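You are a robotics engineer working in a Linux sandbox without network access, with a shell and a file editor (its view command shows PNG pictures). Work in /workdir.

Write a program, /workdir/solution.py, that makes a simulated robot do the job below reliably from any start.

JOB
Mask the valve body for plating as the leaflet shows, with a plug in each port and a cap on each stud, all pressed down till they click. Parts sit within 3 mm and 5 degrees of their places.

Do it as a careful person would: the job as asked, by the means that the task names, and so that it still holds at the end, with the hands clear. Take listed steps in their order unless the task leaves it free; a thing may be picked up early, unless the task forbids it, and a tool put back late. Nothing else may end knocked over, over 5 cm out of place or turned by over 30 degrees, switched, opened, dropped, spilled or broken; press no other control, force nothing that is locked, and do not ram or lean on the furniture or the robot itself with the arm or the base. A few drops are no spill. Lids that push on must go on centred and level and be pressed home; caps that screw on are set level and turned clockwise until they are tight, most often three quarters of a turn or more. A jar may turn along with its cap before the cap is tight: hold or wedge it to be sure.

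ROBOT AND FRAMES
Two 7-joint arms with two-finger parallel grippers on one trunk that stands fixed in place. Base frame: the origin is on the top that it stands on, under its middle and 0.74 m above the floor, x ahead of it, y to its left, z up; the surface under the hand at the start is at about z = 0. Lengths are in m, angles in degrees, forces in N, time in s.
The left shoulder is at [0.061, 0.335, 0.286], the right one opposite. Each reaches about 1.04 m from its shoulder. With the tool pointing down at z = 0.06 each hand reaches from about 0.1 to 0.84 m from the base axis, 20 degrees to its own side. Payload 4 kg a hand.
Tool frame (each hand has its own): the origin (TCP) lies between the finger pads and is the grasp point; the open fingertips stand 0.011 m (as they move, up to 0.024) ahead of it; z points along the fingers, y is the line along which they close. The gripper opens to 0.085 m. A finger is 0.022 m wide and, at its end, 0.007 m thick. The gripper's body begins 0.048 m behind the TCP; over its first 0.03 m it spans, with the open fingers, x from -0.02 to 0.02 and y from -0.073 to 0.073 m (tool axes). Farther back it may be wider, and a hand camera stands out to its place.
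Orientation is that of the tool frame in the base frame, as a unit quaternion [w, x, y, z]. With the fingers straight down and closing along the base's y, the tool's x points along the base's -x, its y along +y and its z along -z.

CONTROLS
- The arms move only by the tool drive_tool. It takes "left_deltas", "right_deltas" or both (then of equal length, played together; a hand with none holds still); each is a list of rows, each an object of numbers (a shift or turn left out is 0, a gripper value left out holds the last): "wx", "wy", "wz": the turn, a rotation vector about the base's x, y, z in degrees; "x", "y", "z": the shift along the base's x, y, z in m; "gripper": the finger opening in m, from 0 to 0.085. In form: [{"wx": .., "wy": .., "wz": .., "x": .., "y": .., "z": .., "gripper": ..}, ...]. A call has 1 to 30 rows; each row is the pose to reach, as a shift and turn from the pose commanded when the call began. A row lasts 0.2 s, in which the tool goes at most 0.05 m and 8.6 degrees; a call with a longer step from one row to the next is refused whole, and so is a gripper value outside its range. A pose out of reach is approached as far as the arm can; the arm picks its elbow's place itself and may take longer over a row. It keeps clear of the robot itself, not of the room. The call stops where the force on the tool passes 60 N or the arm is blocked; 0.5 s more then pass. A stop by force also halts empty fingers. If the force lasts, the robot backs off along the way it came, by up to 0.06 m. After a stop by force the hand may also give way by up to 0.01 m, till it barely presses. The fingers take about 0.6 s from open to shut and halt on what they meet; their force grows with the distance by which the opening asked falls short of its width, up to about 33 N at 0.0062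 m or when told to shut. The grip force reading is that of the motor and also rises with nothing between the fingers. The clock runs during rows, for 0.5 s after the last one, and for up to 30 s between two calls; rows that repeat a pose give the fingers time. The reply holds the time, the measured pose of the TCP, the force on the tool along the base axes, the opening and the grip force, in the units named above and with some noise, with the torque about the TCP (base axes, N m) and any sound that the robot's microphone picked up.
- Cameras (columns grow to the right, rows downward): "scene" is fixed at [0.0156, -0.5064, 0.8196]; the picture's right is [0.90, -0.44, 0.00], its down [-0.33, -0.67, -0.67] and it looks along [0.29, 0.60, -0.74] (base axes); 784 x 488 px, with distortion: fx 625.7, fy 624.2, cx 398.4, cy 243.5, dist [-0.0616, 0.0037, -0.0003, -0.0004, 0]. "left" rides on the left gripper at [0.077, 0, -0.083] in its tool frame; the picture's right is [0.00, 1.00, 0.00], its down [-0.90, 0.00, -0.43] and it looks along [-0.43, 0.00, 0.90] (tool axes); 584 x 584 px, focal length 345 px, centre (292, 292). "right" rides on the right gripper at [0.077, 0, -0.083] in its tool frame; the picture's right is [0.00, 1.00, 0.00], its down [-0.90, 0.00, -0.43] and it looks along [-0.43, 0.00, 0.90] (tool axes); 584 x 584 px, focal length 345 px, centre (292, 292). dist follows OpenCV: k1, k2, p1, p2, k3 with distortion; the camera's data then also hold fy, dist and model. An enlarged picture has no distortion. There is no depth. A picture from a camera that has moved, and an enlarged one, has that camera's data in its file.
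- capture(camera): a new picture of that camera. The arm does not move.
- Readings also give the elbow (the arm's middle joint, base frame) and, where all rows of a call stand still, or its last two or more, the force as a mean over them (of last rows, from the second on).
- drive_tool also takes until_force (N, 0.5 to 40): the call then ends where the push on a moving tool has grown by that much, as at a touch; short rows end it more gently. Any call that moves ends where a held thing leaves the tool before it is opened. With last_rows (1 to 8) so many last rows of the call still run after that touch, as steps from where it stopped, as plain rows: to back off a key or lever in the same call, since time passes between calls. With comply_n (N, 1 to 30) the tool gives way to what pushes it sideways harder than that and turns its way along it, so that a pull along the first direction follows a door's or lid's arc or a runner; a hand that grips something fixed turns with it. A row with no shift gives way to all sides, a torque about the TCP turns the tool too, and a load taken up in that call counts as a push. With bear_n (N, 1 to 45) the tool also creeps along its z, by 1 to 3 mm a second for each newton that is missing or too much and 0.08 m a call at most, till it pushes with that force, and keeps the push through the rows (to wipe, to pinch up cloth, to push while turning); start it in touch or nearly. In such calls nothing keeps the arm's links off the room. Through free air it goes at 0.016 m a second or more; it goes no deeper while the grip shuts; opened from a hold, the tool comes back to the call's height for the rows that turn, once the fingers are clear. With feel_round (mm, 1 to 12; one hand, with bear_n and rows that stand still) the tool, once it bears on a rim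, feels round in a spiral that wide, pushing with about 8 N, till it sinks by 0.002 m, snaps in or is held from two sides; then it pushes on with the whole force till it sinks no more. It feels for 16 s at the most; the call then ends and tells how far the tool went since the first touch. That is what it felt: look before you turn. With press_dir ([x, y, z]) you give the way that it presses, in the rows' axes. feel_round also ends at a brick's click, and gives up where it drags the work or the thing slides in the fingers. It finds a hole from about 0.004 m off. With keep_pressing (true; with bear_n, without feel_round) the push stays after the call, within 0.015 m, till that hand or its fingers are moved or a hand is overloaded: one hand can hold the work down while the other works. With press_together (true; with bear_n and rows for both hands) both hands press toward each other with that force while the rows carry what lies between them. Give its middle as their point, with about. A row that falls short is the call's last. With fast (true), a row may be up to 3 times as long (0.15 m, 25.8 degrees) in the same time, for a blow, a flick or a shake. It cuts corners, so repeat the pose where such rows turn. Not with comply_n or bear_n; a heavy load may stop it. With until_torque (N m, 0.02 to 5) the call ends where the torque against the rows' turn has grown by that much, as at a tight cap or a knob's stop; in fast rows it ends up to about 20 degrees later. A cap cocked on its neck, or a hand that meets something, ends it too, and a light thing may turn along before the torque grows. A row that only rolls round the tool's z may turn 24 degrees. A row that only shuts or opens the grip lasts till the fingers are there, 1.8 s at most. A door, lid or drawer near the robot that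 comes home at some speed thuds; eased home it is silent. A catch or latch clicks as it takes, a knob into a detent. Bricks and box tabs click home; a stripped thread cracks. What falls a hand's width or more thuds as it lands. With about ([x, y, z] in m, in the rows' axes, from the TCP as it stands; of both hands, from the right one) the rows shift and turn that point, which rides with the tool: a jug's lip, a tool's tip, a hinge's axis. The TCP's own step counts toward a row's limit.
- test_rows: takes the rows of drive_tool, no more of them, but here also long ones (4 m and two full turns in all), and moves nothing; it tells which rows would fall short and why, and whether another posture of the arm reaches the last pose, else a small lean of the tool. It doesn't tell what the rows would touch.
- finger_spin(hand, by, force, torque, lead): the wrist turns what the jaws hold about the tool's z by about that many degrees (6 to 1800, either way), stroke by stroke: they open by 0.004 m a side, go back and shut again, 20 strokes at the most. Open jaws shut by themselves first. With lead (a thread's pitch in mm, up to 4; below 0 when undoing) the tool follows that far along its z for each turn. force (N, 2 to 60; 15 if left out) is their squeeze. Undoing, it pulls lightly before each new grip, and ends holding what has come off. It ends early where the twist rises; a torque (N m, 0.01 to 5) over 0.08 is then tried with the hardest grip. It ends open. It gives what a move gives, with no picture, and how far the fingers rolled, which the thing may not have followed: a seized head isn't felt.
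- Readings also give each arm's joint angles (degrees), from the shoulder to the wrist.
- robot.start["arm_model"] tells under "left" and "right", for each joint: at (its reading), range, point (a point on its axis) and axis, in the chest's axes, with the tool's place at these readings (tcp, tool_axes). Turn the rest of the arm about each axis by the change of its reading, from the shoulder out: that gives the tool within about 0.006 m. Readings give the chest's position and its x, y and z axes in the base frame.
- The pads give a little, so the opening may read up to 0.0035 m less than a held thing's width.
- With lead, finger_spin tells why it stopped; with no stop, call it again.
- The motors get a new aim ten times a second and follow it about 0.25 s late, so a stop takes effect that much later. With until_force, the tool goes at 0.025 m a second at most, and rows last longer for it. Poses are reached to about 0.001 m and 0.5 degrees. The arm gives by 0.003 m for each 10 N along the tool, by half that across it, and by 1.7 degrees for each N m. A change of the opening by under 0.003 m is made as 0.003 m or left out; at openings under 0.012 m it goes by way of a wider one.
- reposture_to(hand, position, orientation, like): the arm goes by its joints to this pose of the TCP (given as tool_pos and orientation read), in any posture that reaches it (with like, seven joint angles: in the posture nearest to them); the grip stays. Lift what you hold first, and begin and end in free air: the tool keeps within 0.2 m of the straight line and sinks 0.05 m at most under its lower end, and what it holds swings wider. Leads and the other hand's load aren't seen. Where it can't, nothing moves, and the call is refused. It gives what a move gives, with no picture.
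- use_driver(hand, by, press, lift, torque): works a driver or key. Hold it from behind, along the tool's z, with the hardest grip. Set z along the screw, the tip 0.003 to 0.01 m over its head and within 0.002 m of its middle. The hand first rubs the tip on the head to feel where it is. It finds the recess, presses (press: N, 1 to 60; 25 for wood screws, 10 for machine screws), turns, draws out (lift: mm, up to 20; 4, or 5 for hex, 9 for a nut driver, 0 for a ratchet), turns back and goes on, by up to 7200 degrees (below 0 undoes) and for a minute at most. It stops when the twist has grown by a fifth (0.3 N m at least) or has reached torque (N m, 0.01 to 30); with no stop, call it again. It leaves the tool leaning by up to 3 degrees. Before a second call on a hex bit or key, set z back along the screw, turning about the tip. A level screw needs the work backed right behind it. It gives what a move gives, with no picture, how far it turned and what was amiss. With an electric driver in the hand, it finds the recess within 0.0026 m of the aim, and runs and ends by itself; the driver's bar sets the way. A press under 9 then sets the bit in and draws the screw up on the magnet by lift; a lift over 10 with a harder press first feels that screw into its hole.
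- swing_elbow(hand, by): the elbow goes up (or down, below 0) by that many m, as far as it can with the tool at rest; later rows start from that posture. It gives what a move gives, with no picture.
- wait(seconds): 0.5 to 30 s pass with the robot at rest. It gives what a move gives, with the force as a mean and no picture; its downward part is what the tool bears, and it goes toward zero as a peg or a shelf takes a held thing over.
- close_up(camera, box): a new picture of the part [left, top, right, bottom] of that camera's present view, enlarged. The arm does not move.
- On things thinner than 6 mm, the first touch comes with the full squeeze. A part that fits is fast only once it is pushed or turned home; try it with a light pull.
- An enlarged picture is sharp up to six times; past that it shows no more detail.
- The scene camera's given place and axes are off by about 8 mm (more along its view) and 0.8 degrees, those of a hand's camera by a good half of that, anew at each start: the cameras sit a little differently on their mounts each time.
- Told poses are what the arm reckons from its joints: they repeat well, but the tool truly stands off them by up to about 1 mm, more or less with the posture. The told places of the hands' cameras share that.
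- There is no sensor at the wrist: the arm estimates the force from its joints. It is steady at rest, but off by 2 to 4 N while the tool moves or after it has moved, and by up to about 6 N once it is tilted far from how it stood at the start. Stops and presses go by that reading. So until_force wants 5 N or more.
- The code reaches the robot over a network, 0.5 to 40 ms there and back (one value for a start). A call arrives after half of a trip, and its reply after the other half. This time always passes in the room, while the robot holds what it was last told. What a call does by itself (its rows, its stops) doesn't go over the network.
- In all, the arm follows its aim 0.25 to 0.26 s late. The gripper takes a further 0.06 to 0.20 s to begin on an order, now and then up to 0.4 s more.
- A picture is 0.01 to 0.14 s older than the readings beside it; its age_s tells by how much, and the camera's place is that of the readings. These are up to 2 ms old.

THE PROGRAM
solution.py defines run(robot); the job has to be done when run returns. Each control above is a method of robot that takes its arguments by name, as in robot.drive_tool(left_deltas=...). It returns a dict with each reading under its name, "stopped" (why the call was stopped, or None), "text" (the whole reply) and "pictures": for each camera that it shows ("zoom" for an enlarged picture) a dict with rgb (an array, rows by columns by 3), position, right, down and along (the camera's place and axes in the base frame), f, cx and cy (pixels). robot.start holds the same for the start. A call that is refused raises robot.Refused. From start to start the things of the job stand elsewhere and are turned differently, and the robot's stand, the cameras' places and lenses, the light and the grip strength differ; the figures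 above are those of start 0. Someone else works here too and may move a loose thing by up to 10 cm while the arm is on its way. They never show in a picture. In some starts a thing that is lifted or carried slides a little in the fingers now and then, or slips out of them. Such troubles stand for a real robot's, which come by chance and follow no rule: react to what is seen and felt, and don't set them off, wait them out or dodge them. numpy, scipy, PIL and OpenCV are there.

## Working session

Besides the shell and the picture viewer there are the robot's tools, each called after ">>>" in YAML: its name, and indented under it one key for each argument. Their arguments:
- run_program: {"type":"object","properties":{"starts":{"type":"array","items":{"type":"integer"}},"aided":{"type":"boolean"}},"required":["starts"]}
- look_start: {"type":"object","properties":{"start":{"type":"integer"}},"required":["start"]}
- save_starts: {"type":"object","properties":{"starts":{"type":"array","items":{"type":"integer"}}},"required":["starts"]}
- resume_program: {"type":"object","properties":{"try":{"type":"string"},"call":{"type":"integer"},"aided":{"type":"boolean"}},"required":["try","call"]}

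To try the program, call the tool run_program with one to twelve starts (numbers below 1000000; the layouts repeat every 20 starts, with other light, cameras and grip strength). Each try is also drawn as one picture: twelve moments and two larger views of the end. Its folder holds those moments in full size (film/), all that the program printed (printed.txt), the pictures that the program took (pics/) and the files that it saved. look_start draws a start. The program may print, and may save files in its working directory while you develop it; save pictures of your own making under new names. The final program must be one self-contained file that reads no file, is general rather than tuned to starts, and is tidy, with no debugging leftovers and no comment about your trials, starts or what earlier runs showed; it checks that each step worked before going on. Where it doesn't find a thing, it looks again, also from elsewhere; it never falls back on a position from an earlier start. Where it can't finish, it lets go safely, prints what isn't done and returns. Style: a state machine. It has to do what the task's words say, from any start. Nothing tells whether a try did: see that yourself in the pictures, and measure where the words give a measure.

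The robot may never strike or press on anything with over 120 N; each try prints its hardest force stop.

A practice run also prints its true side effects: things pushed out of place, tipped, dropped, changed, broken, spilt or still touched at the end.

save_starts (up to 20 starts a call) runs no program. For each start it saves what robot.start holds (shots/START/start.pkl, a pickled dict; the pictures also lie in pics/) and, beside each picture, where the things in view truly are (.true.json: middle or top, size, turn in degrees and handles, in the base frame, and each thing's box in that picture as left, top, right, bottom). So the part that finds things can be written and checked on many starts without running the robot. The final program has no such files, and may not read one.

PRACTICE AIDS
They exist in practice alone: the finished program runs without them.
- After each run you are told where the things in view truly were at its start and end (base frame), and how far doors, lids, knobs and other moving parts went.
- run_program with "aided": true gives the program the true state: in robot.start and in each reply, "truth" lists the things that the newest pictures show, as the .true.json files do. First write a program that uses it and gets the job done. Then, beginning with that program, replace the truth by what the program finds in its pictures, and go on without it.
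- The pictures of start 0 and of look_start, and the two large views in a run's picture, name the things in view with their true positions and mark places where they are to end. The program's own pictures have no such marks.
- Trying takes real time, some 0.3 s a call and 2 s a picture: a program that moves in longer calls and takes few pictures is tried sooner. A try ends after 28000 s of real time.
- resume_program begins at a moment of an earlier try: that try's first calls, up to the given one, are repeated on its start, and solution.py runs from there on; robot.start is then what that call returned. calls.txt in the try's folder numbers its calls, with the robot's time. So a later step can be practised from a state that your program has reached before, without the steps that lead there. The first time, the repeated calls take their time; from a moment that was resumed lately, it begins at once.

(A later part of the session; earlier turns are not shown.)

```bash
cd /workdir && cat dev/src/b_vision.py
```

```text
# ---------------------------------------------------------------- pictures

CAMERA_MOUNT = Pose(np.array([0.077, 0.0, -0.083]), frame([-0.429, 0, 0.9033], [0, 1, 0]))
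PICTURE_SIZE, FOCAL_LENGTH = 584, 345.2
# Hue range, least saturation, and a mix of red, green and blue that is zero on greys.
COLOURS = {"red": (-20, 14, 0.42, (1, -1.5, 0.5)), "blue": (205, 240, 0.42, (-0.5, -0.5, 1)),
           "yellow": (36, 62, 0.55, (-0.3, 1, -0.7)), "wood": (16, 39, 0.26, (1, 0, -1)),
           "steel blue": (185, 225, 0.2, (-1, 0, 1))}


class Camera:
    """What is known of a hand camera: its colour cast, and how it truly sits on its mount."""

    def __init__(self):
        self.white = None
        self.offset = Pose(np.zeros(3), np.eye(3))


class View:
    """A picture with the camera's place. The camera's axes are right, down and along."""

    def __init__(self, picture, camera, tcp):
        self.camera = camera
        self.told = Pose(tcp, frame(picture["along"], picture["right"]) @ CAMERA_MOUNT.axes.T) @ CAMERA_MOUNT
        self.focal, self.centre = picture["f"], np.array([picture["cx"], picture["cy"]])
        rgb = picture["rgb"].astype(np.float32)
        if camera.white is None:
            camera.white = np.median(rgb[60:350, 60:520], axis=(0, 1))
        self.rgb = cv2.GaussianBlur(rgb / camera.white, (0, 0), 0.7)
        self.hsv = cv2.cvtColor(self.rgb, cv2.COLOR_RGB2HSV)
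        self.brightness = np.log(self.rgb.mean(axis=2) + 0.08)
        self.hidden = np.pad(np.zeros((PICTURE_SIZE - 6,) * 2, np.uint8), 3, constant_values=1)

    @property
    def eye(self):
        return self.told @ self.camera.offset

    def project(self, points):
        local = self.eye.inward(points)
        return self.centre + self.focal * local[..., :2] / np.maximum(local[..., 2:], 1e-3)

    def on_level(self, pixels, height, eye=None):
        """Where the rays through these pixels meet a level plane."""
        eye = eye or self.eye
        flat = (np.asarray(pixels, float) - self.centre) / self.focal
        rays = np.concatenate([flat, np.ones_like(flat[..., :1])], axis=-1) @ eye.axes.T
        return eye.at + rays * (height - eye.at[2]) / np.minimum(rays[..., 2:], -1e-3)

    def pixel_size(self, point):
        return self.eye.inward(point)[2] / self.focal

    def silhouette(self, pieces):
        canvas = np.zeros_like(self.hidden)
        for piece in pieces:
            corners = self.project(piece[self.eye.inward(piece)[:, 2] > 0.02]) - 0.5
            if len(corners):
                cv2.fillConvexPoly(canvas, cv2.convexHull(np.int32(corners * 16)), 1, shift=4)
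        return canvas

    def hide_fingers(self, tool, width):
        """Marks where fingers cover or mirror what they hold; one that stands behind it does neither."""
        for side in (-1, 1):
            if side * tool.inward(self.eye.at)[1] > -0.03:
                solids = [Solid(solid.pose, solid.half + 1.2 * MM) for solid in finger_solids(width, side)]
                outer_link = box((-0.02, side * width / 2, -0.03), (0.02, side * 0.073, -0.08))
                self.hidden |= self.silhouette([solid.moved(tool).surface(1.0) for solid in solids + [outer_link]])

    def clear_at(self, pixels):
        pixels = np.clip(pixels, 0, PICTURE_SIZE - 1).astype(int)
        return self.hidden[pixels[..., 1], pixels[..., 0]] == 0

    def shows(self, points):
        return self.clear_at(self.project(points))

    def mask(self, colour):
        low, high, least, _ = COLOURS[colour]
        hue, saturation, value = cv2.split(self.hsv)
        found = ((hue - low) % 360 < high - low) & (saturation > least) & (saturation * value > 0.07)
        return cv2.morphologyEx(found.astype(np.uint8), cv2.MORPH_OPEN, np.ones((3, 3), np.uint8))

    def sharpened(self, border, colour):
        """Moves a border's points to where the colour falls off fastest; shadows' soft borders drop out."""
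        smooth = gaussian_filter1d(border, 2.0, axis=0, mode="wrap")
        tangent = np.roll(smooth, -1, axis=0) - np.roll(smooth, 1, axis=0)
        normal = tangent[:, ::-1] * [-1, 1] / (np.linalg.norm(tangent, axis=1)[:, None] + 1e-9)
        steps = np.linspace(-3.5, 3.5, 29)
        chroma = sample(self.rgb @ np.float32(COLOURS[colour][3]), smooth[:, None] + steps[:, None] * normal[:, None])
        points = smooth + normal * peak_place(-np.gradient(chroma, axis=1), steps)[:, None]
        return points[self.clear_at(points) & (chroma[:, -1] < 0.5 * chroma.max(axis=1))]

    def outline(self, colour, near, reach):
        """The edge points of this colour's patches that come within reach of a point."""
        pixel, radius = self.project(near), reach / self.pixel_size(near)
        points = np.vstack([np.zeros((0, 2))] + [
            self.sharpened(border, colour) for border in borders(self.mask(colour))
            if np.linalg.norm(border - pixel, axis=1).min() < radius])
        return points[np.linalg.norm(points - pixel, axis=1) < radius]

    def gaps(self, pixels, pieces):
        """How many pixels each point lies outside the silhouette of these convex pieces."""
        gaps = []
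        for piece in pieces:
            corners = self.project(piece)
            hull = corners[cv2.convexHull(corners.astype(np.float32), returnPoints=False)[:, 0]]
            normals = (np.roll(hull, -1, axis=0) - hull)[:, ::-1] * [1, -1]
            normals /= np.linalg.norm(normals, axis=1)[:, None] + 1e-12
            gaps.append((pixels @ normals.T - (hull * normals).sum(axis=1)).max(axis=1))
        return np.min(gaps, axis=0)

    def match(self, pixels, pieces, tolerance):
        """The share of the pieces' silhouette along which edge points were found."""
        border = np.vstack([np.zeros((0, 2))] + borders(self.silhouette(pieces)))
        if not len(border) or not len(pixels):
            return 0.0
        distances, _ = cKDTree(pixels).query(border[self.clear_at(border)])
        found = np.sum(distances < 1.2 + tolerance / self.pixel_size(pieces[0][0]))
        return float(found / max(len(distances), 0.3 * len(border)))


def borders(mask):
    """The outer borders of a mask's patches, as pixel coordinates."""
    found, _ = cv2.findContours(mask, cv2.RETR_EXTERNAL, cv2.CHAIN_APPROX_NONE)
    return [border[:, 0] + 0.5 for border in found if len(border) >= 16]


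def grown(mask, pixels):
    return cv2.dilate(mask, np.ones((2 * pixels + 1,) * 2, np.uint8))


def sample(image, pixels):
    return map_coordinates(image, [pixels[..., 1] - 0.5, pixels[..., 0] - 0.5], order=1, mode="nearest")


def peak_place(profiles, steps):
    """The middle of each row's highest peak."""
    highest = steps[profiles.argmax(axis=1)][:, None]
    weights = np.maximum(profiles - 0.6 * profiles.max(axis=1)[:, None], 0) + 1e-12
    weights *= np.abs(steps - highest) < 0.25 * np.ptp(steps)
    return weights @ steps / weights.sum(axis=1)


def thinned(points, count):
    return points[::max(1, len(points) // count)]


# ---------------------------------------------------------------- finding parts

def fit_part(guess, views, bounds, reach=10 * MM):
    """Fits a part's silhouette to its colour's edges; bounds(part) gives further residuals."""
    kind = guess.kind
    edges = [view.outline(kind.colour, guess.middle, kind.length / 2 + reach) for view in views]
    if min(len(points) for points in edges) < 12:
        return replace(guess, match=0.0)
    used = [thinned(points, 110) for points in edges]
    half = Pose(kind.length / 2 * UP, np.eye(3))

    def placed(change):
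        return replace(guess, pose=guess.pose @ half @ Pose(change[:3] * MM, turn([*change[3:], 0])) @ half.inverse())

    def residuals(change, scale):
        part = placed(change)
        pieces = part.pieces
        return np.concatenate([bounds(part)] + [
            soften(view.gaps(points, pieces) * view.pixel_size(part.middle), scale) * np.sqrt(60 / len(points))
            for view, points in zip(views, used)])

    change = np.zeros(5)
    for scale in (2 * MM, 0.3 * MM):
        change = least_squares(residuals, change, args=(scale,), method="lm", max_nfev=120, xtol=1e-4, ftol=1e-4).x
    part = placed(change)
    return replace(part, match=np.mean([view.match(points, part.pieces, 0.4 * MM)
                                        for view, points in zip(views, edges)]))


def as_high_as(expected):
    """Bounds for a part that may have turned and moved on what it rests on."""
    return lambda part: [(part.middle[2] - expected.middle[2]) / (0.2 * MM), (part.slope - expected.slope) / 0.5]


def sloping_like(expected):
    """Loose bounds for a part at any height, which may also lean on something."""
    return lambda part: soften(np.array([part.slope - expected.slope]), 1.0)


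def upright(part):
    """Bounds for a part that stands on one end."""
    return part.axis[:2] / 0.002


def gripped_like(expected):
    """Bounds for a part between the pads: it may slide and swing, but hardly along its y."""
    def bounds(part):
        shift = (part.middle - expected.middle) @ expected.pose.axes
        swing = np.degrees(part.axis @ expected.pose.axes)[:2]
        return np.r_[shift / np.array([0.8, 0.6, 1.2]) / MM, swing / [2.0, 0.5]]
    return bounds


def likeliest_lying(kind, views, spot):
    """The lying part near a spot whose shape from above best covers its colour in all views."""
    corner, masks, best = spot[:2] - 30 * MM, [np.float32(view.mask(kind.colour)) for view in views], (-1.0, None)
    for floor in np.arange(0, 0.05, 0.007):
        coloured = np.mean([level_map(view, mask, floor + 9 * MM, corner - 25 * MM, (111, 111))[0]
                            for view, mask in zip(views, masks)], axis=0)
        for direction in range(0, 360, 15):
            stamp = np.zeros((55, 55), np.uint8)
            for piece in lying_part(kind, np.zeros(3), direction, 0).pieces:
                cv2.fillConvexPoly(stamp, cv2.convexHull(np.int32((piece[:, 1::-1] / MM + 27) * 16)), 1, shift=4)
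            ring = grown(stamp, 2) - stamp
            scores = cv2.filter2D(coloured, -1, stamp / stamp.sum() - 0.4 * ring / ring.sum())[25:-25, 25:-25]
            cell = np.unravel_index(scores.argmax(), scores.shape)
            if scores[cell] > best[0]:
                best = scores[cell], lying_part(kind, np.r_[corner + np.array(cell) * MM, 0], direction, floor)
    return best[1]


def shows_bore(cap, view):
    """Whether a cap's back face, which has to be turned to the camera, has a dark middle."""
    rim, middle = (sample(view.brightness, view.project(cap.pose.outward(CAP.length * UP + radius * circle(24))))
                   for radius in (7 * MM, 3 * MM))
    return np.percentile(rim - middle, 25) > 0.4


def faces_right_way(cap, views):
    """Whether a cap's ends are as supposed: the bore tells if it stands, else the closed end's fillet."""
    if cap.stands:
        return not shows_bore(cap, views[0]) if cap.slope > 0 else shows_bore(cap.turned_round(), views[0])

    def snugness(guess, view):
        fit = fit_part(guess, [view], sloping_like(guess))
        gaps = view.gaps(view.outline(CAP.colour, fit.middle, CAP.length), fit.pieces)
        return np.sum(1 / (1 + (gaps * view.pixel_size(fit.middle) / (0.2 * MM)) ** 2)) / max(len(gaps), 1)

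    return sum(snugness(cap, view) - snugness(cap.turned_round(), view) for view in views) >= 0


def find_part(kind, from_above, aslant, spot):
    """The part near a spot, from two views: lying either way round, or standing on either end."""
    views = [from_above, aslant]
    lying = likeliest_lying(kind, views, spot)
    standing = standing_part(kind, lying.middle, lying.lowest)
    guesses = [lying, lying_part(kind, lying.middle, bearing(-lying.axis), lying.lowest),
               standing, standing.turned_round()]
    part = max((fit_part(guess, views, sloping_like(guess)) for guess in guesses), key=lambda fit: fit.match)
    if part.stands:
        part = fit_part(part, views, upright)
    if kind is CAP and not faces_right_way(part, [from_above]):
        part = part.turned_round()
    part.match = np.mean([fit_part(part, [view], as_high_as(part)).match for view in views])
    return part.shifted(-part.lowest * UP) if part.lowest < 4 * MM else part


def patches(view, mask, height):
    """Each patch of a mask as a box of this height on the table, its x along its longer side."""
    found = []
    for border in borders(mask):
        middle, sides, angle = cv2.minAreaRect(np.float32(view.on_level(border, 12 * MM)[:, :2] / MM))
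        pose = flat_pose(*np.array(middle) * MM, angle + 90 * (sides[0] < sides[1]), height / 2)
        found.append(Solid(pose, np.array([max(sides) * MM, min(sides) * MM, height]) / 2))
    return found


# ---------------------------------------------------------------- finding the valve body

def level_map(view, image, height, corner, shape):
    """The image as it would lie on a level plane, at a pixel a millimetre, x down the rows."""
    grid = np.moveaxis(np.indices(shape), 0, -1) * MM + corner
    points = np.dstack([grid, np.full(shape, height)])
    return sample(image, view.project(points)), view.shows(points)


def disc_mean(image, outer, inner=-1.0):
    radii = np.linalg.norm(np.indices((41, 41)) - 20, axis=0)
    kernel = np.float32((radii <= outer) & (radii > inner))
    return cv2.filter2D(image, -1, kernel / kernel.sum())


def search_valve(view):
    """The valve body's rough pose from the pattern of its ports, open or plugged, or None."""
    corner, shape = np.array([0.0, -0.48]), (500, 960)
    brightness, shown = level_map(view, view.brightness, VALVE_TOP, corner, shape)
    saturation, _ = level_map(view, view.hsv[..., 1], VALVE_TOP, corner, shape)
    scores = {}
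    for kind, bore in PORT_RADIUS.items():
        bore, flange = bore / MM, kind.radius / MM
        contrast = disc_mean(brightness, bore + 5, bore + 2) - disc_mean(brightness, bore - 1)
        is_open = np.tanh(contrast / 0.5) * (disc_mean(saturation, bore + 6, bore + 2) < 0.22)
        coloured, _ = level_map(view, np.float32(view.mask(kind.colour)), VALVE_TOP, corner, shape)
        plugged = disc_mean(coloured, flange) - disc_mean(coloured, flange + 5, flange + 1)
        scores[kind] = np.pad(np.sqrt(np.maximum(np.maximum(is_open, plugged), 0)) * shown, 60)
    best = (0.45, None)
    for yaw in range(0, 360, 2):
        total = np.ones(shape, np.float32)
        for kind, place in SITES[:4]:
            row, column = np.rint(60 + (turn(yaw * UP) @ place)[:2] / MM).astype(int)
            total *= scores[kind][row:row + shape[0], column:column + shape[1]]
        cell = np.unravel_index(total.argmax(), shape)
        if total[cell] > best[0]:
            best = total[cell], flat_pose(*(corner + np.array(cell) * MM), yaw, VALVE_TOP)
    return best[1]


def port_edge(view, valve, site, reach):
    """The pixels at which a port's dark bore ends, looked for within reach of where it should."""
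    kind, place = SITES[site]
    steps = np.linspace(-reach, reach, 41)
    middle, spokes = valve.outward(place) - PORT_CHAMFER * UP, circle(36)
    points = middle + spokes[:, None] * (PORT_RADIUS[kind] + steps[:, None])
    rise = np.gradient(sample(view.brightness, view.project(points)), steps / MM, axis=1)
    edge = middle + spokes * (PORT_RADIUS[kind] + peak_place(rise, steps))[:, None]
    return view.project(edge[(rise.max(axis=1) > 0.08) & view.shows(edge)])


def port_errors(view, valve, site, pixels, eye=None):
    kind, place = SITES[site]
    points = view.on_level(pixels, valve.at[2] - PORT_CHAMFER, eye)
    return np.linalg.norm((points - valve.outward(place))[:, :2], axis=1) - PORT_RADIUS[kind]


def fit_valve(view, guess, filled):
    """Refines the valve body's pose on its open ports and seated plugs; also tells each one's match."""
    valve = guess

    def errors(pose, site, pixels):
        if site not in filled:
            return port_errors(view, pose, site, pixels)
        plug = seated_part(pose, site)
        pieces = [plug.pose.outward(piece) for piece in plug.kind.pieces[1:]]
        return view.gaps(pixels, pieces) * view.pixel_size(pose.at)

    def edge(site, reach):
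        if site not in filled:
            return port_edge(view, valve, site, reach)
        pixels = view.outline(SITES[site][0].colour, seated_part(valve, site).middle + 6 * MM * UP, 24 * MM)
        return thinned(pixels[np.abs(errors(valve, site, pixels)) < 2 * reach], 40)

    for reach in (3.5 * MM, 2 * MM, 1.5 * MM):
        edges = [edge(site, reach) for site in range(4)]
        if sum(len(pixels) for pixels in edges) < 20:
            return guess, np.zeros(4)

        def residuals(change):
            pose = valve @ flat_pose(change[0] * MM, change[1] * MM, change[2])
            return soften(np.concatenate([errors(pose, *item) for item in enumerate(edges)]), reach / 6)

        x, y, yaw = least_squares(residuals, np.zeros(3), method="lm", xtol=1e-4, ftol=1e-4).x
        valve = valve @ flat_pose(x * MM, y * MM, yaw)
    return valve, np.array([np.sum(np.abs(errors(valve, site, pixels)) < 0.7 * MM) / max(len(pixels), 36)
                            for site, pixels in enumerate(edges)])


def covered(view, valve, site):
    """The share of a seated part's silhouette that has the part's colour."""
    part = seated_part(valve, site)
    pieces = [np.maximum(piece, [-np.inf, -np.inf, valve.at[2]]) for piece in part.pieces]
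    inside = (view.silhouette(pieces) > 0) & (view.hidden == 0)
    return view.mask(part.kind.colour)[inside].mean() if inside.any() else None


def stands_in_site(view, valve, site):
    """Whether a part stands upright in its site, be it pressed home or not."""
    seated = seated_part(valve, site)

    def bounds(part):
        return np.r_[part.axis[:2] / 0.02, (part.middle - seated.middle) / np.array([0.3, 0.3, 3]) / MM]

    return fit_part(seated, [view], bounds).match > 0.6


def calibrate_camera(camera, sightings):
    """Finds the camera's offset that makes its views of the open ports agree.

    sightings holds each view with the valve body's rough pose as seen in it. Returns the valve
    body's pose and the largest typical error of a view.
    """
    views, guesses = zip(*sightings)
    start, values = guesses[-1], np.zeros(10)

    def unpack(values):
        return (Pose(values[:3] * MM, turn(values[3:6])),
                start @ flat_pose(values[6] * MM, values[7] * MM, values[8], values[9] * MM))

    def errors(values):
        offset, valve = unpack(values)
        return [np.concatenate([port_errors(view, valve, site, pixels, view.told @ offset)
                                for site, pixels in enumerate(ports)])
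                for view, ports in zip(views, edges)]

    def residuals(values, scale):
        expected = np.r_[values[:3] / 5, values[3:6] / 0.5, values[9] / 0.7]
        return np.r_[0.3 * soften(np.concatenate(errors(values)), scale), expected]

    for scales in [(4 * MM, 1 * MM), (1 * MM, 0.3 * MM), (0.3 * MM,)]:
        fits = [fit_valve(view, guess, set())[0] for view, guess in zip(views, guesses)]
        edges = [[port_edge(view, fit, site, 2 * MM) for site in range(4)] for view, fit in zip(views, fits)]
        for scale in scales:
            values = least_squares(residuals, values, args=(scale,), method="lm").x
        camera.offset, valve = unpack(values)
        guesses = [valve] * len(views)
    return valve, max(np.median(np.abs(each)) for each in errors(values))
```

```bash
cd /workdir && cat dev/src/a_base.py; cat /tmp/hgt.py; cat /tmp/a243.py; cat /tmp/r242.py
```

```text
"""Masks the valve body: large plugs, small plugs, then caps, as the leaflet lists them.

The parts lie on their sides. One hand picks a part up by its front end and offers it to the
other, which takes it from behind, along its axis, and presses it straight down till it clicks.
Both hand cameras are first calibrated on the valve body's ports. Lengths are in m, angles in
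degrees, forces in N.
"""
from dataclasses import dataclass, replace
from enum import Enum, auto
from functools import lru_cache
from itertools import product

import cv2
import numpy as np
from scipy.ndimage import gaussian_filter1d, map_coordinates
from scipy.optimize import least_squares
from scipy.spatial import cKDTree
from scipy.spatial.transform import Rotation

MM = 0.001
UP = np.array([0.0, 0.0, 1.0])
DOWN = np.diag([-1.0, 1.0, -1.0])


# ---------------------------------------------------------------- geometry

def unit(vector):
    vector = np.asarray(vector, float)
    return vector / np.linalg.norm(vector)


def turn(rotation_vector):
    return Rotation.from_rotvec(rotation_vector, degrees=True).as_matrix()


def frame(z, x):
    """Axes with this z, and x as near to the given one as may be."""
    z = unit(z)
    x = unit(np.asarray(x, float) - z * np.dot(x, z))
    return np.c_[x, np.cross(z, x), z]


def frame_round(z):
    return frame(z, np.eye(3)[np.argmin(np.abs(z))])


def heading(angle):
    return np.array([np.cos(np.radians(angle)), np.sin(np.radians(angle)), 0.0])


def bearing(vector):
    return np.degrees(np.arctan2(vector[1], vector[0]))


def angle_between(a, b):
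    return np.degrees(np.arccos(np.clip(unit(a) @ unit(b), -1, 1)))


def nearest_turn(angle, to):
    return to + (angle - to + 180) % 360 - 180


def apart(a, b):
    """The distance between two points as seen from above."""
    return np.linalg.norm(a[:2] - b[:2])


def circle(count):
    angles = np.linspace(0, 2 * np.pi, count, endpoint=False)
    return np.c_[np.cos(angles), np.sin(angles), np.zeros(count)]


def soften(errors, scale):
    """Residuals whose squares add up to a Cauchy loss, so that outliers hardly count."""
    return np.sign(errors) * np.sqrt(np.log1p((errors / scale) ** 2))


@dataclass
class Pose:
    at: np.ndarray
    axes: np.ndarray

    def outward(self, points):
        return self.at + np.asarray(points) @ self.axes.T

    def inward(self, points):
        return (np.asarray(points) - self.at) @ self.axes

    def __matmul__(self, other):
        return Pose(self.outward(other.at), self.axes @ other.axes)

    def inverse(self):
        return Pose(-self.at @ self.axes, self.axes.T)

    def shifted(self, shift):
        return Pose(self.at + shift, self.axes)

    def backed(self, distance):
        return self.shifted(-distance * self.axes[:, 2])

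    def raised(self, height):
        return self.shifted(height * UP)

    def is_near(self, other, distance, angle):
        return (np.linalg.norm(self.at - other.at) < distance
                and np.trace(self.axes.T @ other.axes) > 1 + 2 * np.cos(np.radians(angle)))


def flat_pose(x, y, yaw, z=0.0):
    return Pose(np.array([x, y, z]), turn(yaw * UP))


@dataclass
class Solid:
    """A box with three half sizes, or a cylinder along z with its radius and half length."""
    pose: Pose
    half: np.ndarray

    def distance(self, points):
        local = np.abs(self.pose.inward(points))
        if len(self.half) == 2:
            local = np.stack([np.hypot(local[..., 0], local[..., 1]), local[..., 2]], axis=-1)
        excess = local - self.half
        return np.linalg.norm(np.maximum(excess, 0), axis=-1) + np.minimum(excess.max(axis=-1), 0)

    def surface(self, spacing):
        if len(self.half) == 2:
            rings = product(np.linspace(-1, 1, int(2 * self.half[1] / spacing) + 2), circle(16))
            return self.pose.outward([self.half[1] * along * UP + self.half[0] * out for along, out in rings])
        grid = np.array(list(product(*[np.linspace(-1, 1, int(2 * half / spacing) + 2) for half in self.half])))
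        return self.pose.outward(grid[np.abs(grid).max(axis=1) == 1] * self.half)

    def moved(self, by):
        return Solid(by @ self.pose, self.half)


def box(one_corner, other_corner):
    corners = np.array([one_corner, other_corner], float)
    return Solid(Pose(corners.mean(axis=0), np.eye(3)), np.ptp(corners, axis=0) / 2)


def rod(start, end, radius):
    start, end = np.asarray(start, float), np.asarray(end, float)
    return Solid(Pose((start + end) / 2, frame_round(end - start)), np.array([radius, np.linalg.norm(end - start) / 2]))


# ---------------------------------------------------------------- the gripper

PAD_HALF_WIDTH, PAD_THICKNESS, FULL_OPENING = 11 * MM, 7.5 * MM, 85 * MM


def tip_ahead(width):
    """How far the fingertips stand ahead of the TCP at this opening."""
    return np.sqrt(0.0575 ** 2 - (width / 2 - 0.0057) ** 2) - 0.033


def finger_solids(width, side):
    """The pad, its carrier and the links of one finger, in the tool frame."""
    root = np.array([0, side * width / 2, tip_ahead(width)])
    return [box(root + np.array([-x, side * inner, -front]) * MM, root + np.array([x, side * outer, -back]) * MM)
            for x, inner, outer, front, back in [(11, 0, 7.5, 0, 37.5), (7.5, 7.5, 14, 6, 37.5),
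                                                 (14, 4, 22, 34, 44), (19.5, 6, 31, 44, 64)]]


# The knuckles, the boxes on either side of the palm (one holds the camera) and the wrist.
HAND_SOLIDS = [box((-0.02, -0.07, -0.048), (0.02, 0.07, -0.1)), box((-0.06, -0.02, -0.083), (0, 0.02, -0.135)),
               box((0, -0.025, -0.068), (0.1, 0.025, -0.12)), box((0, -0.045, -0.12), (0.08, 0.045, -0.17)),
               rod((0, 0, -0.075), (0, 0, -0.15), 0.04), rod((0, 0, -0.15), (0, 0, -0.36), 0.048)]


@lru_cache(maxsize=None)
def gripper_points(millimetres):
    """Points on the gripper at this opening, and the margin that each of them should keep."""
    groups = [(solid.surface(15 * MM), 10 * MM) for solid in HAND_SOLIDS]
    for side in (-1, 1):
        solids = finger_solids(millimetres * MM, side)
        groups += [(solid.surface(4 * MM), 1.5 * MM) for solid in solids[:2]]
        groups += [(solid.surface(7 * MM), 3 * MM) for solid in solids[2:]]
    return (np.vstack([points for points, _ in groups]),
            np.concatenate([np.full(len(points), margin) for points, margin in groups]))


def kept_margin(tool, width, solids):
    """The least share of its margin that a point of the gripper keeps from the solids."""
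    points, margins = gripper_points(round(width / MM))
    points = tool.outward(points)
    return min((solid.distance(points) / margins).min() for solid in solids)


def is_clear(tool, width, solids, spare=0.0):
    """Whether the gripper keeps its margins from the solids, with so much to spare."""
    points, margins = gripper_points(round(width / MM))
    points = tool.outward(points)
    return all((solid.distance(points) - margins).min() > spare for solid in solids)


# ---------------------------------------------------------------- the things of the job

class Kind:
    """A turned part. Its z axis runs from the front end, which goes in first, to the back.

    All is given in mm from the front end. pieces: its convex stretches, as (place, radius);
    waists: where it may be pinched, the best first; rest: the height of the front end and the
    slope of the axis when it lies on its side; back_grip: where the pressing fingers end; sunk: how
    far it ends under the valve's top; stroke: how far it goes in.
    """

    def __init__(self, name, colour, pieces, waists, rest, back_grip, sunk, stroke):
        self.name, self.colour = name, colour
        self.profile = [np.array(piece) * MM for piece in pieces]
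        self.pieces = [np.vstack([radius * circle(32) + along * UP for along, radius in piece])
                       for piece in self.profile]
        self.length, self.radius = np.vstack(self.profile).max(axis=0)
        self.back_width = 2 * self.profile[-1][:, 1].max()
        self.waists = [(along * MM, 2 * np.interp(along * MM, *np.vstack(self.profile).T)) for along in waists]
        self.rest_height, self.rest_slope = rest[0] * MM, rest[1]
        self.back_grip, self.sunk, self.stroke = back_grip * MM, sunk * MM, stroke * MM


HANDLE = [(17, 5.85), (40, 5.85), (41, 5.0)]
LARGE_PLUG = Kind("large plug", "red", [[(0, 6.1), (7, 7.7), (14, 7.7)], [(14, 11.5), (17, 11.5)], HANDLE],
                  waists=(15.5, 33, 7), rest=(15.1, -13.3), back_grip=23, sunk=14, stroke=14)
SMALL_PLUG = Kind("small plug", "blue", [[(0, 3.6), (7, 5.2), (14, 5.2)], [(14, 9.0), (17, 9.0)], HANDLE],
                  waists=(15.5, 33, 7), rest=(11.2, -7.5), back_grip=23, sunk=14, stroke=14)
CAP = Kind("cap", "yellow", [[(0, 8.5), (26, 8.5), (27.4, 7.9), (28, 6.5)]],
           waists=(2, 14, 24), rest=(8.5, 0), back_grip=15, sunk=0, stroke=22)
KINDS = (LARGE_PLUG, SMALL_PLUG, CAP)

VALVE_HALF = np.array([75, 42]) * MM
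VALVE_TOP, STUD_RADIUS = 42 * MM, 5 * MM
PORT_RADIUS = {LARGE_PLUG: 8 * MM, SMALL_PLUG: 5.5 * MM}
PORT_CHAMFER = 1 * MM
SITES = [(kind, np.array([x, y, 0]) * MM) for kind, x, y in [
    (LARGE_PLUG, 18, 21), (LARGE_PLUG, -18, -21), (SMALL_PLUG, -54, 21), (SMALL_PLUG, 18, -21),
    (CAP, -54, -21), (CAP, 54, 21), (CAP, 54, -21)]]
PORT_PLACES = np.array([place for kind, place in SITES if kind is not CAP])


@dataclass
class Part:
    """match tells how well it fitted the pictures; squash is what a grip leaves of its width along y."""
    kind: Kind
    pose: Pose
    match: float = 0.0
    squash: float = 1.0

    @property
    def axis(self):
        return self.pose.axes[:, 2]

    @property
    def middle(self):
        return self.pose.outward(self.kind.length / 2 * UP)

    @property
    def slope(self):
        return np.degrees(np.arcsin(np.clip(self.axis[2], -1, 1)))

    @property
    def stands(self):
        return abs(self.slope) > 75

    @property
    def pieces(self):
        return [self.pose.outward(piece * [1, self.squash, 1]) for piece in self.kind.pieces]

    @property
    def lowest(self):
        return np.vstack(self.pieces)[:, 2].min()

    @property
    def solids(self):
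        return [rod(piece[0, 0] * UP, piece[-1, 0] * UP, piece[:, 1].max()).moved(self.pose)
                for piece in self.kind.profile]

    def moved(self, by):
        return replace(self, pose=by @ self.pose)

    def shifted(self, shift):
        return replace(self, pose=self.pose.shifted(shift))

    def turned_round(self):
        return replace(self, pose=Pose(self.pose.outward(self.kind.length * UP), self.pose.axes @ DOWN))

    def squashed(self, direction, squash):
        axes = frame(self.axis, np.cross(direction, self.axis))
        return replace(self, pose=Pose(self.pose.at, axes), squash=min(squash, 1.0))


def lying_part(kind, middle, direction, floor):
    slope = np.radians(kind.rest_slope)
    axis = heading(direction) * np.cos(slope) + UP * np.sin(slope)
    front = np.r_[(middle - axis * kind.length / 2)[:2], floor + kind.rest_height]
    return Part(kind, Pose(front, frame_round(axis)))


def standing_part(kind, middle, floor):
    return Part(kind, Pose(np.r_[middle[:2], floor], np.eye(3)))


def seated_part(valve, site):
    kind, place = SITES[site]
    return Part(kind, Pose(valve.outward(place) - kind.sunk * UP, np.eye(3)))

exec(open('dev/replay.py').read())
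from multiprocessing import Pool
def one(run):
    out=[]
    try: R=Replay(run)
    except Exception as e: return out
    part=None; state=None; done=True
    for l in R.log:
        if l.startswith('=='): state=l.split()[1]; done=False
        m=re.search(r'find_part (.*) m([\d.]+) mid \[(.*?)\] axis \[(.*?)\] low ([-\d.]+)',l)
        if m:
            kind=next(k for k in KINDS if k.name==m.group(1)); mid=np.array(m.group(3).split(),float)*MM; ax=unit(np.array(m.group(4).split(),float))
            part=Part(kind,Pose(mid-ax*kind.length/2,frame_round(ax)))
        m=re.match(r'   #(\d+) close_up ',l)
        if m and state=='PICK' and not done and part is not None:
            done=True
            try: v=R.view(int(m.group(1)))
            except Exception: continue
            a=fit_part(part,[v],as_high_as(part)); b=fit_part(a,[v],sloping_like(part))
            out.append((run[5:],int(m.group(1)),part.kind.name,part.stands,part.lowest*1e3,(b.middle[2]-part.middle[2])*1e3,a.match,b.match))
    return out
runs=sorted(sum((glob.glob('runs/%s_*'%r) for r in ('011','014','015','016','017','019','022','023','033')),[]))
with Pool(os.cpu_count()) as p: res=sum(p.map(one,runs),[])
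pickle.dump(res,open('/tmp/hgt.pkl','wb'))
d=np.array([r[5] for r in res]); print(len(res),np.percentile(d,[0,1,5,25,50,75,95,99,100]))
for r in sorted(res,key=lambda r:r[5]):
    if abs(r[5])>3 or 1<r[4]<30: print(r[:4],'low %.1f dz %.1f fixed %.2f free %.2f'%r[4:])
exec(open('/tmp/r242.py').read())
r=Run('runs/034_start243'); cams=r.calibrate()
ix={r.pic[i].split('/')[-1][:3]:i for i in r.pic}
L,R=[Hand(None,x,{}) for x in SIDES]; L.other,R.other=R,L
room=Room(); room.valve=flat_pose(.18,-.081,18,.042); room.filled={0,1,2,3}
for hand in (L,R):
  for tilt in (0,):
    held=grip_from_behind(CAP,tilt); front=seated_part(room.valve,4).pose.at; solids=room.solids()
    out=[]
    for yaw in range(-120,61,12):
        pose=Pose(front,frame(UP,heading(yaw)))@Pose(held.pose.at,frame(held.axis,[1,0,0])).inverse()
        out.append('%d:%s%.2f'%(yaw,'' if hand.can_reach(pose,pose.raised(.14)) else 'X',min(kept_margin(pose.raised(h),.026,solids) for h in (0,.025,.05))))
    print(hand.name,' '.join(out))
for a,b in (('339','340'),('345','346'),('352','353')):
    for cam in ('left','right'):
        v=r.view(ix[b],cams[cam]); tool=v.told@CAMERA_MOUNT.inverse(); v.hide_fingers(tool,.0168)
        e=grip_from_behind(CAP,0).moved(tool).squashed(tool.axes[:,1],.0168/.017); s=fit_part(e,[v],gripped_like(e)); h=s.moved(tool.inverse())
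        print(b,cam,'yaw %.0f'%bearing(tool.axes[:,0]),'lean %.1f'%angle_between(tool.axes[:,2],-UP),tool.at*1e3,'held',h.pose.at*1e3,h.axis,s.match)
exec(open('dev/common.py').read())
import glob,re
class Run:
    def __init__(s,d):
        s.d=d; L=[l.split() for l in open(d+'/calls.txt')]
        s.names=''.join({'drive_tool':'d','reposture_to':'r','close_up':'z','capture':'c','test_rows':'t'}[l[3]] for l in L)
        fs=sorted(glob.glob(d+'/pics/*.png'),key=lambda f:int(f.split('/')[-1].split('_')[0]))
        fs=[f for f in fs if not f.split('/')[-1].startswith('000_')]
        s.pic=dict(zip([i for i,n in enumerate(s.names) if n in 'zc'],fs))
    def view(s,i,cam):
        p=load(s.pic[i]); axes=frame(p['along'],p['right'])@CAMERA_MOUNT.axes.T
        v=View(p,cam,np.array(p['position'])-axes@CAMERA_MOUNT.at); v.raw=p['rgb']; return v
    def calibrate(s):
        cams={}
        # the wide pictures name their camera
        for h in ('left','right'):
            c=cams[h]=Camera(); i=next(i for i in s.pic if s.pic[i].endswith(h+'.png')); s.view(i,c)
        zs=[i for i in s.pic if s.names[i]=='z'][:8]
        for h,group in (('right',zs[:4]),('left',zs[4:])):
            sight=[]
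            for i in group:
                v=s.view(i,cams[h]); g=search_valve(v)
                if g is not None: sight.append((v,g))
            valve,err=calibrate_camera(cams[h],sight); print(h,len(sight),valve.at,err*1e3,cams[h].offset.at*1e3)
        return cams
```

```bash
cd /workdir && ls -d runs/03* && cat runs/034_start243/printed.txt && ls dev && cat dev/build.sh && cat dev/src/c_room.py
```

```text
runs/030_start215
runs/031_start215
runs/032_start215
runs/033_start15
runs/033_start3
runs/034_start240
runs/034_start241
runs/034_start242
runs/034_start243
runs/034_start244
runs/034_start245
runs/034_start246
runs/034_start247
runs/034_start248
runs/034_start249
runs/035_start242
ALIGN: the valve body can't be made out
The valve body is masked.
a.png
b.png
ba0.py
build.sh
cal0.npy
cals.pkl
capset.py
col.py
common.py
data.py
ed.py
ev.sh
exp1.py
exp2.py
final_020.py
final_024.py
final_034.py
force_slant.py
geo0.py
harness.py
ik.py
inject.py
inject_check.py
inject_false_valve.py
lib0.py
mk_rooms.py
mont.py
more_log.py
motion0.py
pics.py
replay.py
rooms.pkl
sheet.py
sheet0.png
sheet1.png
sheet2.png
sheet3.png
sheet4.png
solution_011_dev.py
src
src_011
src_014
src_016
src_017
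src_019
src_024
src_034
src_old
t_bore.py
t_c6.py
t_cal.py
t_cal2.py
t_cap.py
t_cap2.py
t_drop.py
t_drop2.py
t_fillet.py
t_fillet2.py
t_find.py
t_find2.py
t_grip.py
t_hand.py
t_ho.py
t_hue.py
t_leaf.py
t_leaf2.py
t_map.py
t_odd.py
t_parts.py
t_plan.py
t_rect.py
t_rest.py
t_rig.py
t_rig2.py
t_seat.py
t_seat_rand.py
t_valve_scores.py
views.py
#!/bin/bash
cd /workdir; cat dev/src/*.py > solution.py
[ "$1" = dev ] && cat dev/harness.py >> solution.py
[ -n "$2" ] && cat $2 >> solution.py
python3 -m py_compile solution.py && rm -rf __pycache__

# ---------------------------------------------------------------- the room

# The mast's foot, bracket, plate and pole, and the columns of the arms.
MAST = [rod((0, 0, 0), (0, 0, 0.045), 0.049), box((-0.04, -0.032, 0), (0.04, 0.032, 0.09)),
        box((-0.1, -0.028, 0.085), (0.076, 0.028, 0.112)), rod((-0.022, 0, 0.085), (-0.2, 0, 0.7), 0.02)]
COLUMNS = [rod((0.06, y, 0), (0.06, y, 0.75), 0.05) for y in (0.33, -0.33)]
TABLE_MIDDLE = np.array([0.27, 0.0, 0.0])
LEAFLET_WIDTH, LEAFLET_LEAN, LEAFLET_TO_WALL = 0.42, 28, 0.17
LEAST_BOARD_HEIGHT, BOARD_HEIGHT, TRAY_HEIGHT, TRAY_LEAST_WIDTH = 14 * MM, 24 * MM, 38 * MM, 80 * MM
PEG_PITCH, PEG_RADIUS = 44 * MM, 4.5 * MM


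def leaflet_solid(foot, right, left):
    """A slab that leans back from its foot, with these ends."""
    return box((0, right, 0), (0.2, left, 0.31)).moved(foot @ Pose(np.zeros(3), turn([0, LEAFLET_LEAN, 0])))


def find_leaflet(views):
    """The leaflet from its foot, the nearest long and crisp step from the table up to white, or None."""
    corner, shape, window = np.array([0.3, -0.48]), (300, 960), int(LEAFLET_WIDTH / MM)
    steps = np.zeros(shape, np.float32)
    for view in views:
        brightness, shown = level_map(view, view.brightness, 0.0, corner, shape)
        saturation, _ = level_map(view, view.hsv[..., 1], 0.0, corner, shape)
        plain = 1 - grown(np.uint8((saturation > 0.25) | ~shown), 4)
        rise = gaussian_filter1d(brightness, 1.5, axis=0, order=1)
        crisp = np.minimum(rise, rise - gaussian_filter1d(rise, 5, axis=0))
        steps = np.maximum(steps, np.clip(crisp / 0.015 - 0.5, 0, 1) * plain)
    best = (0.0, None)
    for slope in np.linspace(-0.35, 0.35, 141):
        shear = np.float32([[1, 0, 0], [slope, 1, -slope * shape[1] / 2]])
        straight = cv2.warpAffine(steps, shear, shape[::-1], flags=cv2.INTER_LINEAR | cv2.WARP_INVERSE_MAP)
        for row, scores in enumerate(cv2.blur(straight, (window, 1), borderType=cv2.BORDER_CONSTANT)):
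            merit = scores.max() + 1 - row / shape[0]
            if scores.max() > 0.35 and merit > best[0]:
                middles = corner[1] + np.flatnonzero(scores > scores.max() - 0.02) * MM
                foot = flat_pose(corner[0] + row * MM, 0, -np.degrees(np.arctan(slope)))
                best = merit, leaflet_solid(foot, middles[0] - LEAFLET_WIDTH / 2, middles[-1] + LEAFLET_WIDTH / 2)
    return best[1]


def find_rectifier(views):
    """Boxes round the rectifier's case and base and all to their right, from the case's near corner."""
    cases = [np.float32(view.on_level(border, 0.0)[:, :2])
             for view in views for border in borders(view.mask("steel blue") * (view.hidden == 0))]
    cases = [case for case in cases if cv2.contourArea(case) > 0.06 ** 2 and np.all(case * [1, -1] > [0.3, 0.15])]
    if not cases:
        return []
    case = max(cases, key=cv2.contourArea)
    return [box((case[:, 0].min() - more, case[:, 1].max() + more, 0), (0.8, -1.2, height))
            for more, height in [(0.008, 0.16), (0.022, 0.015)]]


class Room:
    """What is known of the things on the table, and which sites of the valve body are masked."""

    def __init__(self):
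        self.leaflet, self.rectifier, self.valve, self.filled = None, [], None, set()
        self.valve_in_doubt = True

    def seated_parts(self):
        return [seated_part(self.valve, site) for site in self.filled]

    def backdrop(self):
        """The leaflet, the next bench place's leaflet to its left, the wall and the rectifier."""
        if self.leaflet is None:
            return []
        foot = self.leaflet.pose.outward(self.leaflet.half * [-1, 0, -1])[0]
        return [self.leaflet, leaflet_solid(flat_pose(foot, 0, 0), 0.42, 1.2),
                box((foot + LEAFLET_TO_WALL, -1.2, 0), (0.8, 1.2, 0.5)), *self.rectifier]

    def solids(self):
        solids = MAST + COLUMNS + self.backdrop()
        if self.valve is not None:
            studs = [rod(place, place + CAP.stroke * UP, STUD_RADIUS) for kind, place in SITES if kind is CAP]
            solids += [solid.moved(self.valve) for solid in [box((*-VALVE_HALF, -VALVE_TOP), (*VALVE_HALF, 0))] + studs]
            solids += [solid for part in self.seated_parts() for solid in part.solids]
        return solids

    def hide_fixtures(self, view):
        view.hidden |= view.silhouette([solid.surface(0.05) for solid in MAST + self.backdrop()])

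    def spot_valve(self, view):
        """Tells whether a view shows the valve body, and follows it if it has moved.

        A sighting far from its place counts only if that place is in the view too, or in doubt.
        """
        seen = search_valve(view)
        if seen is None or not (self.valve_in_doubt or apart(seen.at, self.valve.at) < 0.03
                                or view.shows(self.valve.outward(PORT_PLACES)).all()):
            return False
        if self.valve is None or not seen.is_near(self.valve, 3 * MM, 4):
            self.valve = seen
        self.valve_in_doubt = False
        return True

    def measure_valve(self, view, filled):
        """Takes the valve body's exact pose from a near view; tells whether three ports fitted."""
        valve, matches = fit_valve(view, self.valve, filled)
        if np.sum(matches > 0.45) >= 3:
            self.valve = valve
        return np.sum(matches > 0.45) >= 3

    def loose_patches(self, view, colour, height, *parts):
        """The patches of a colour in a view from above, but for the seated parts and the given ones."""
        known = view.silhouette([piece for part in [*self.seated_parts(), *parts] for piece in part.pieces])
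        return patches(view, view.mask(colour) * (grown(known, 3) + view.hidden == 0), height)

    def spots(self, view, kind):
        """Where a view from above shows something that may be a loose part of this kind."""
        trays = [board for board in self.loose_patches(view, "wood", TRAY_HEIGHT)
                 if 2 * board.half[1] > TRAY_LEAST_WIDTH]
        return [patch.pose.at for patch in self.loose_patches(view, kind.colour, 2 * kind.rest_height)
                if 7 * MM < patch.half[0] < 48 * MM and 4 * MM < patch.half[1] < 28 * MM
                and all(tray.distance(patch.pose.at) > 0 for tray in trays)]

    def boards(self, view, part):
        """The wooden things in a view from above. A part that rests on one shows how high it is."""
        solids, points = [], np.vstack([solid.surface(3 * MM) for solid in part.solids])
        for board in self.loose_patches(view, "wood", BOARD_HEIGHT, part):
            (length, width, _), base = board.half, board.pose.raised(-BOARD_HEIGHT / 2)
            over = np.all(np.abs(base.inward(points)[:, :2]) < board.half[:2] - 3 * MM, axis=1)
            height = max(LEAST_BOARD_HEIGHT, points[over, 2].min(initial=BOARD_HEIGHT))
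            if 2 * width > TRAY_LEAST_WIDTH:
                height = TRAY_HEIGHT
            solids.append(box((-length, -width, 0), (length, width, height)).moved(base))
            solids += [rod((x, 0, 0), (x, 0, BOARD_HEIGHT), PEG_RADIUS).moved(base) for x in (-PEG_PITCH, 0, PEG_PITCH)]
        return solids

    def other_parts(self, view, part):
        return [patch for kind in KINDS for patch in self.loose_patches(view, kind.colour, 2 * kind.radius, part)]
```

```bash
cd /workdir && for f in dev/*.py; do case $f in *final*) ;; *) echo "$f $(wc -l < $f)";; esac; done
```

```text
dev/ba0.py 63
dev/capset.py 26
dev/col.py 22
dev/common.py 9
dev/data.py 16
dev/ed.py 6
dev/exp1.py 90
dev/exp2.py 17
dev/force_slant.py 2
dev/geo0.py 55
dev/harness.py 83
dev/ik.py 40
dev/inject.py 48
dev/inject_check.py 12
dev/inject_false_valve.py 17
dev/lib0.py 41
dev/mk_rooms.py 23
dev/mont.py 8
dev/more_log.py 5
dev/motion0.py 57
dev/pics.py 9
dev/replay.py 34
dev/sheet.py 21
dev/solution_011_dev.py 1642
dev/t_bore.py 25
dev/t_c6.py 10
dev/t_cal.py 8
dev/t_cal2.py 12
dev/t_cap.py 26
dev/t_cap2.py 2
dev/t_drop.py 35
dev/t_drop2.py 21
dev/t_fillet.py 11
dev/t_fillet2.py 19
dev/t_find.py 11
dev/t_find2.py 17
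dev/t_grip.py 19
dev/t_hand.py 29
dev/t_ho.py 17
dev/t_hue.py 14
dev/t_leaf.py 6
dev/t_leaf2.py 16
dev/t_map.py 18
dev/t_odd.py 42
dev/t_parts.py 19
dev/t_plan.py 26
dev/t_rect.py 18
dev/t_rest.py 17
dev/t_rig.py 14
dev/t_rig2.py 21
dev/t_seat.py 21
dev/t_seat_rand.py 18
dev/t_valve_scores.py 20
dev/views.py 6
```

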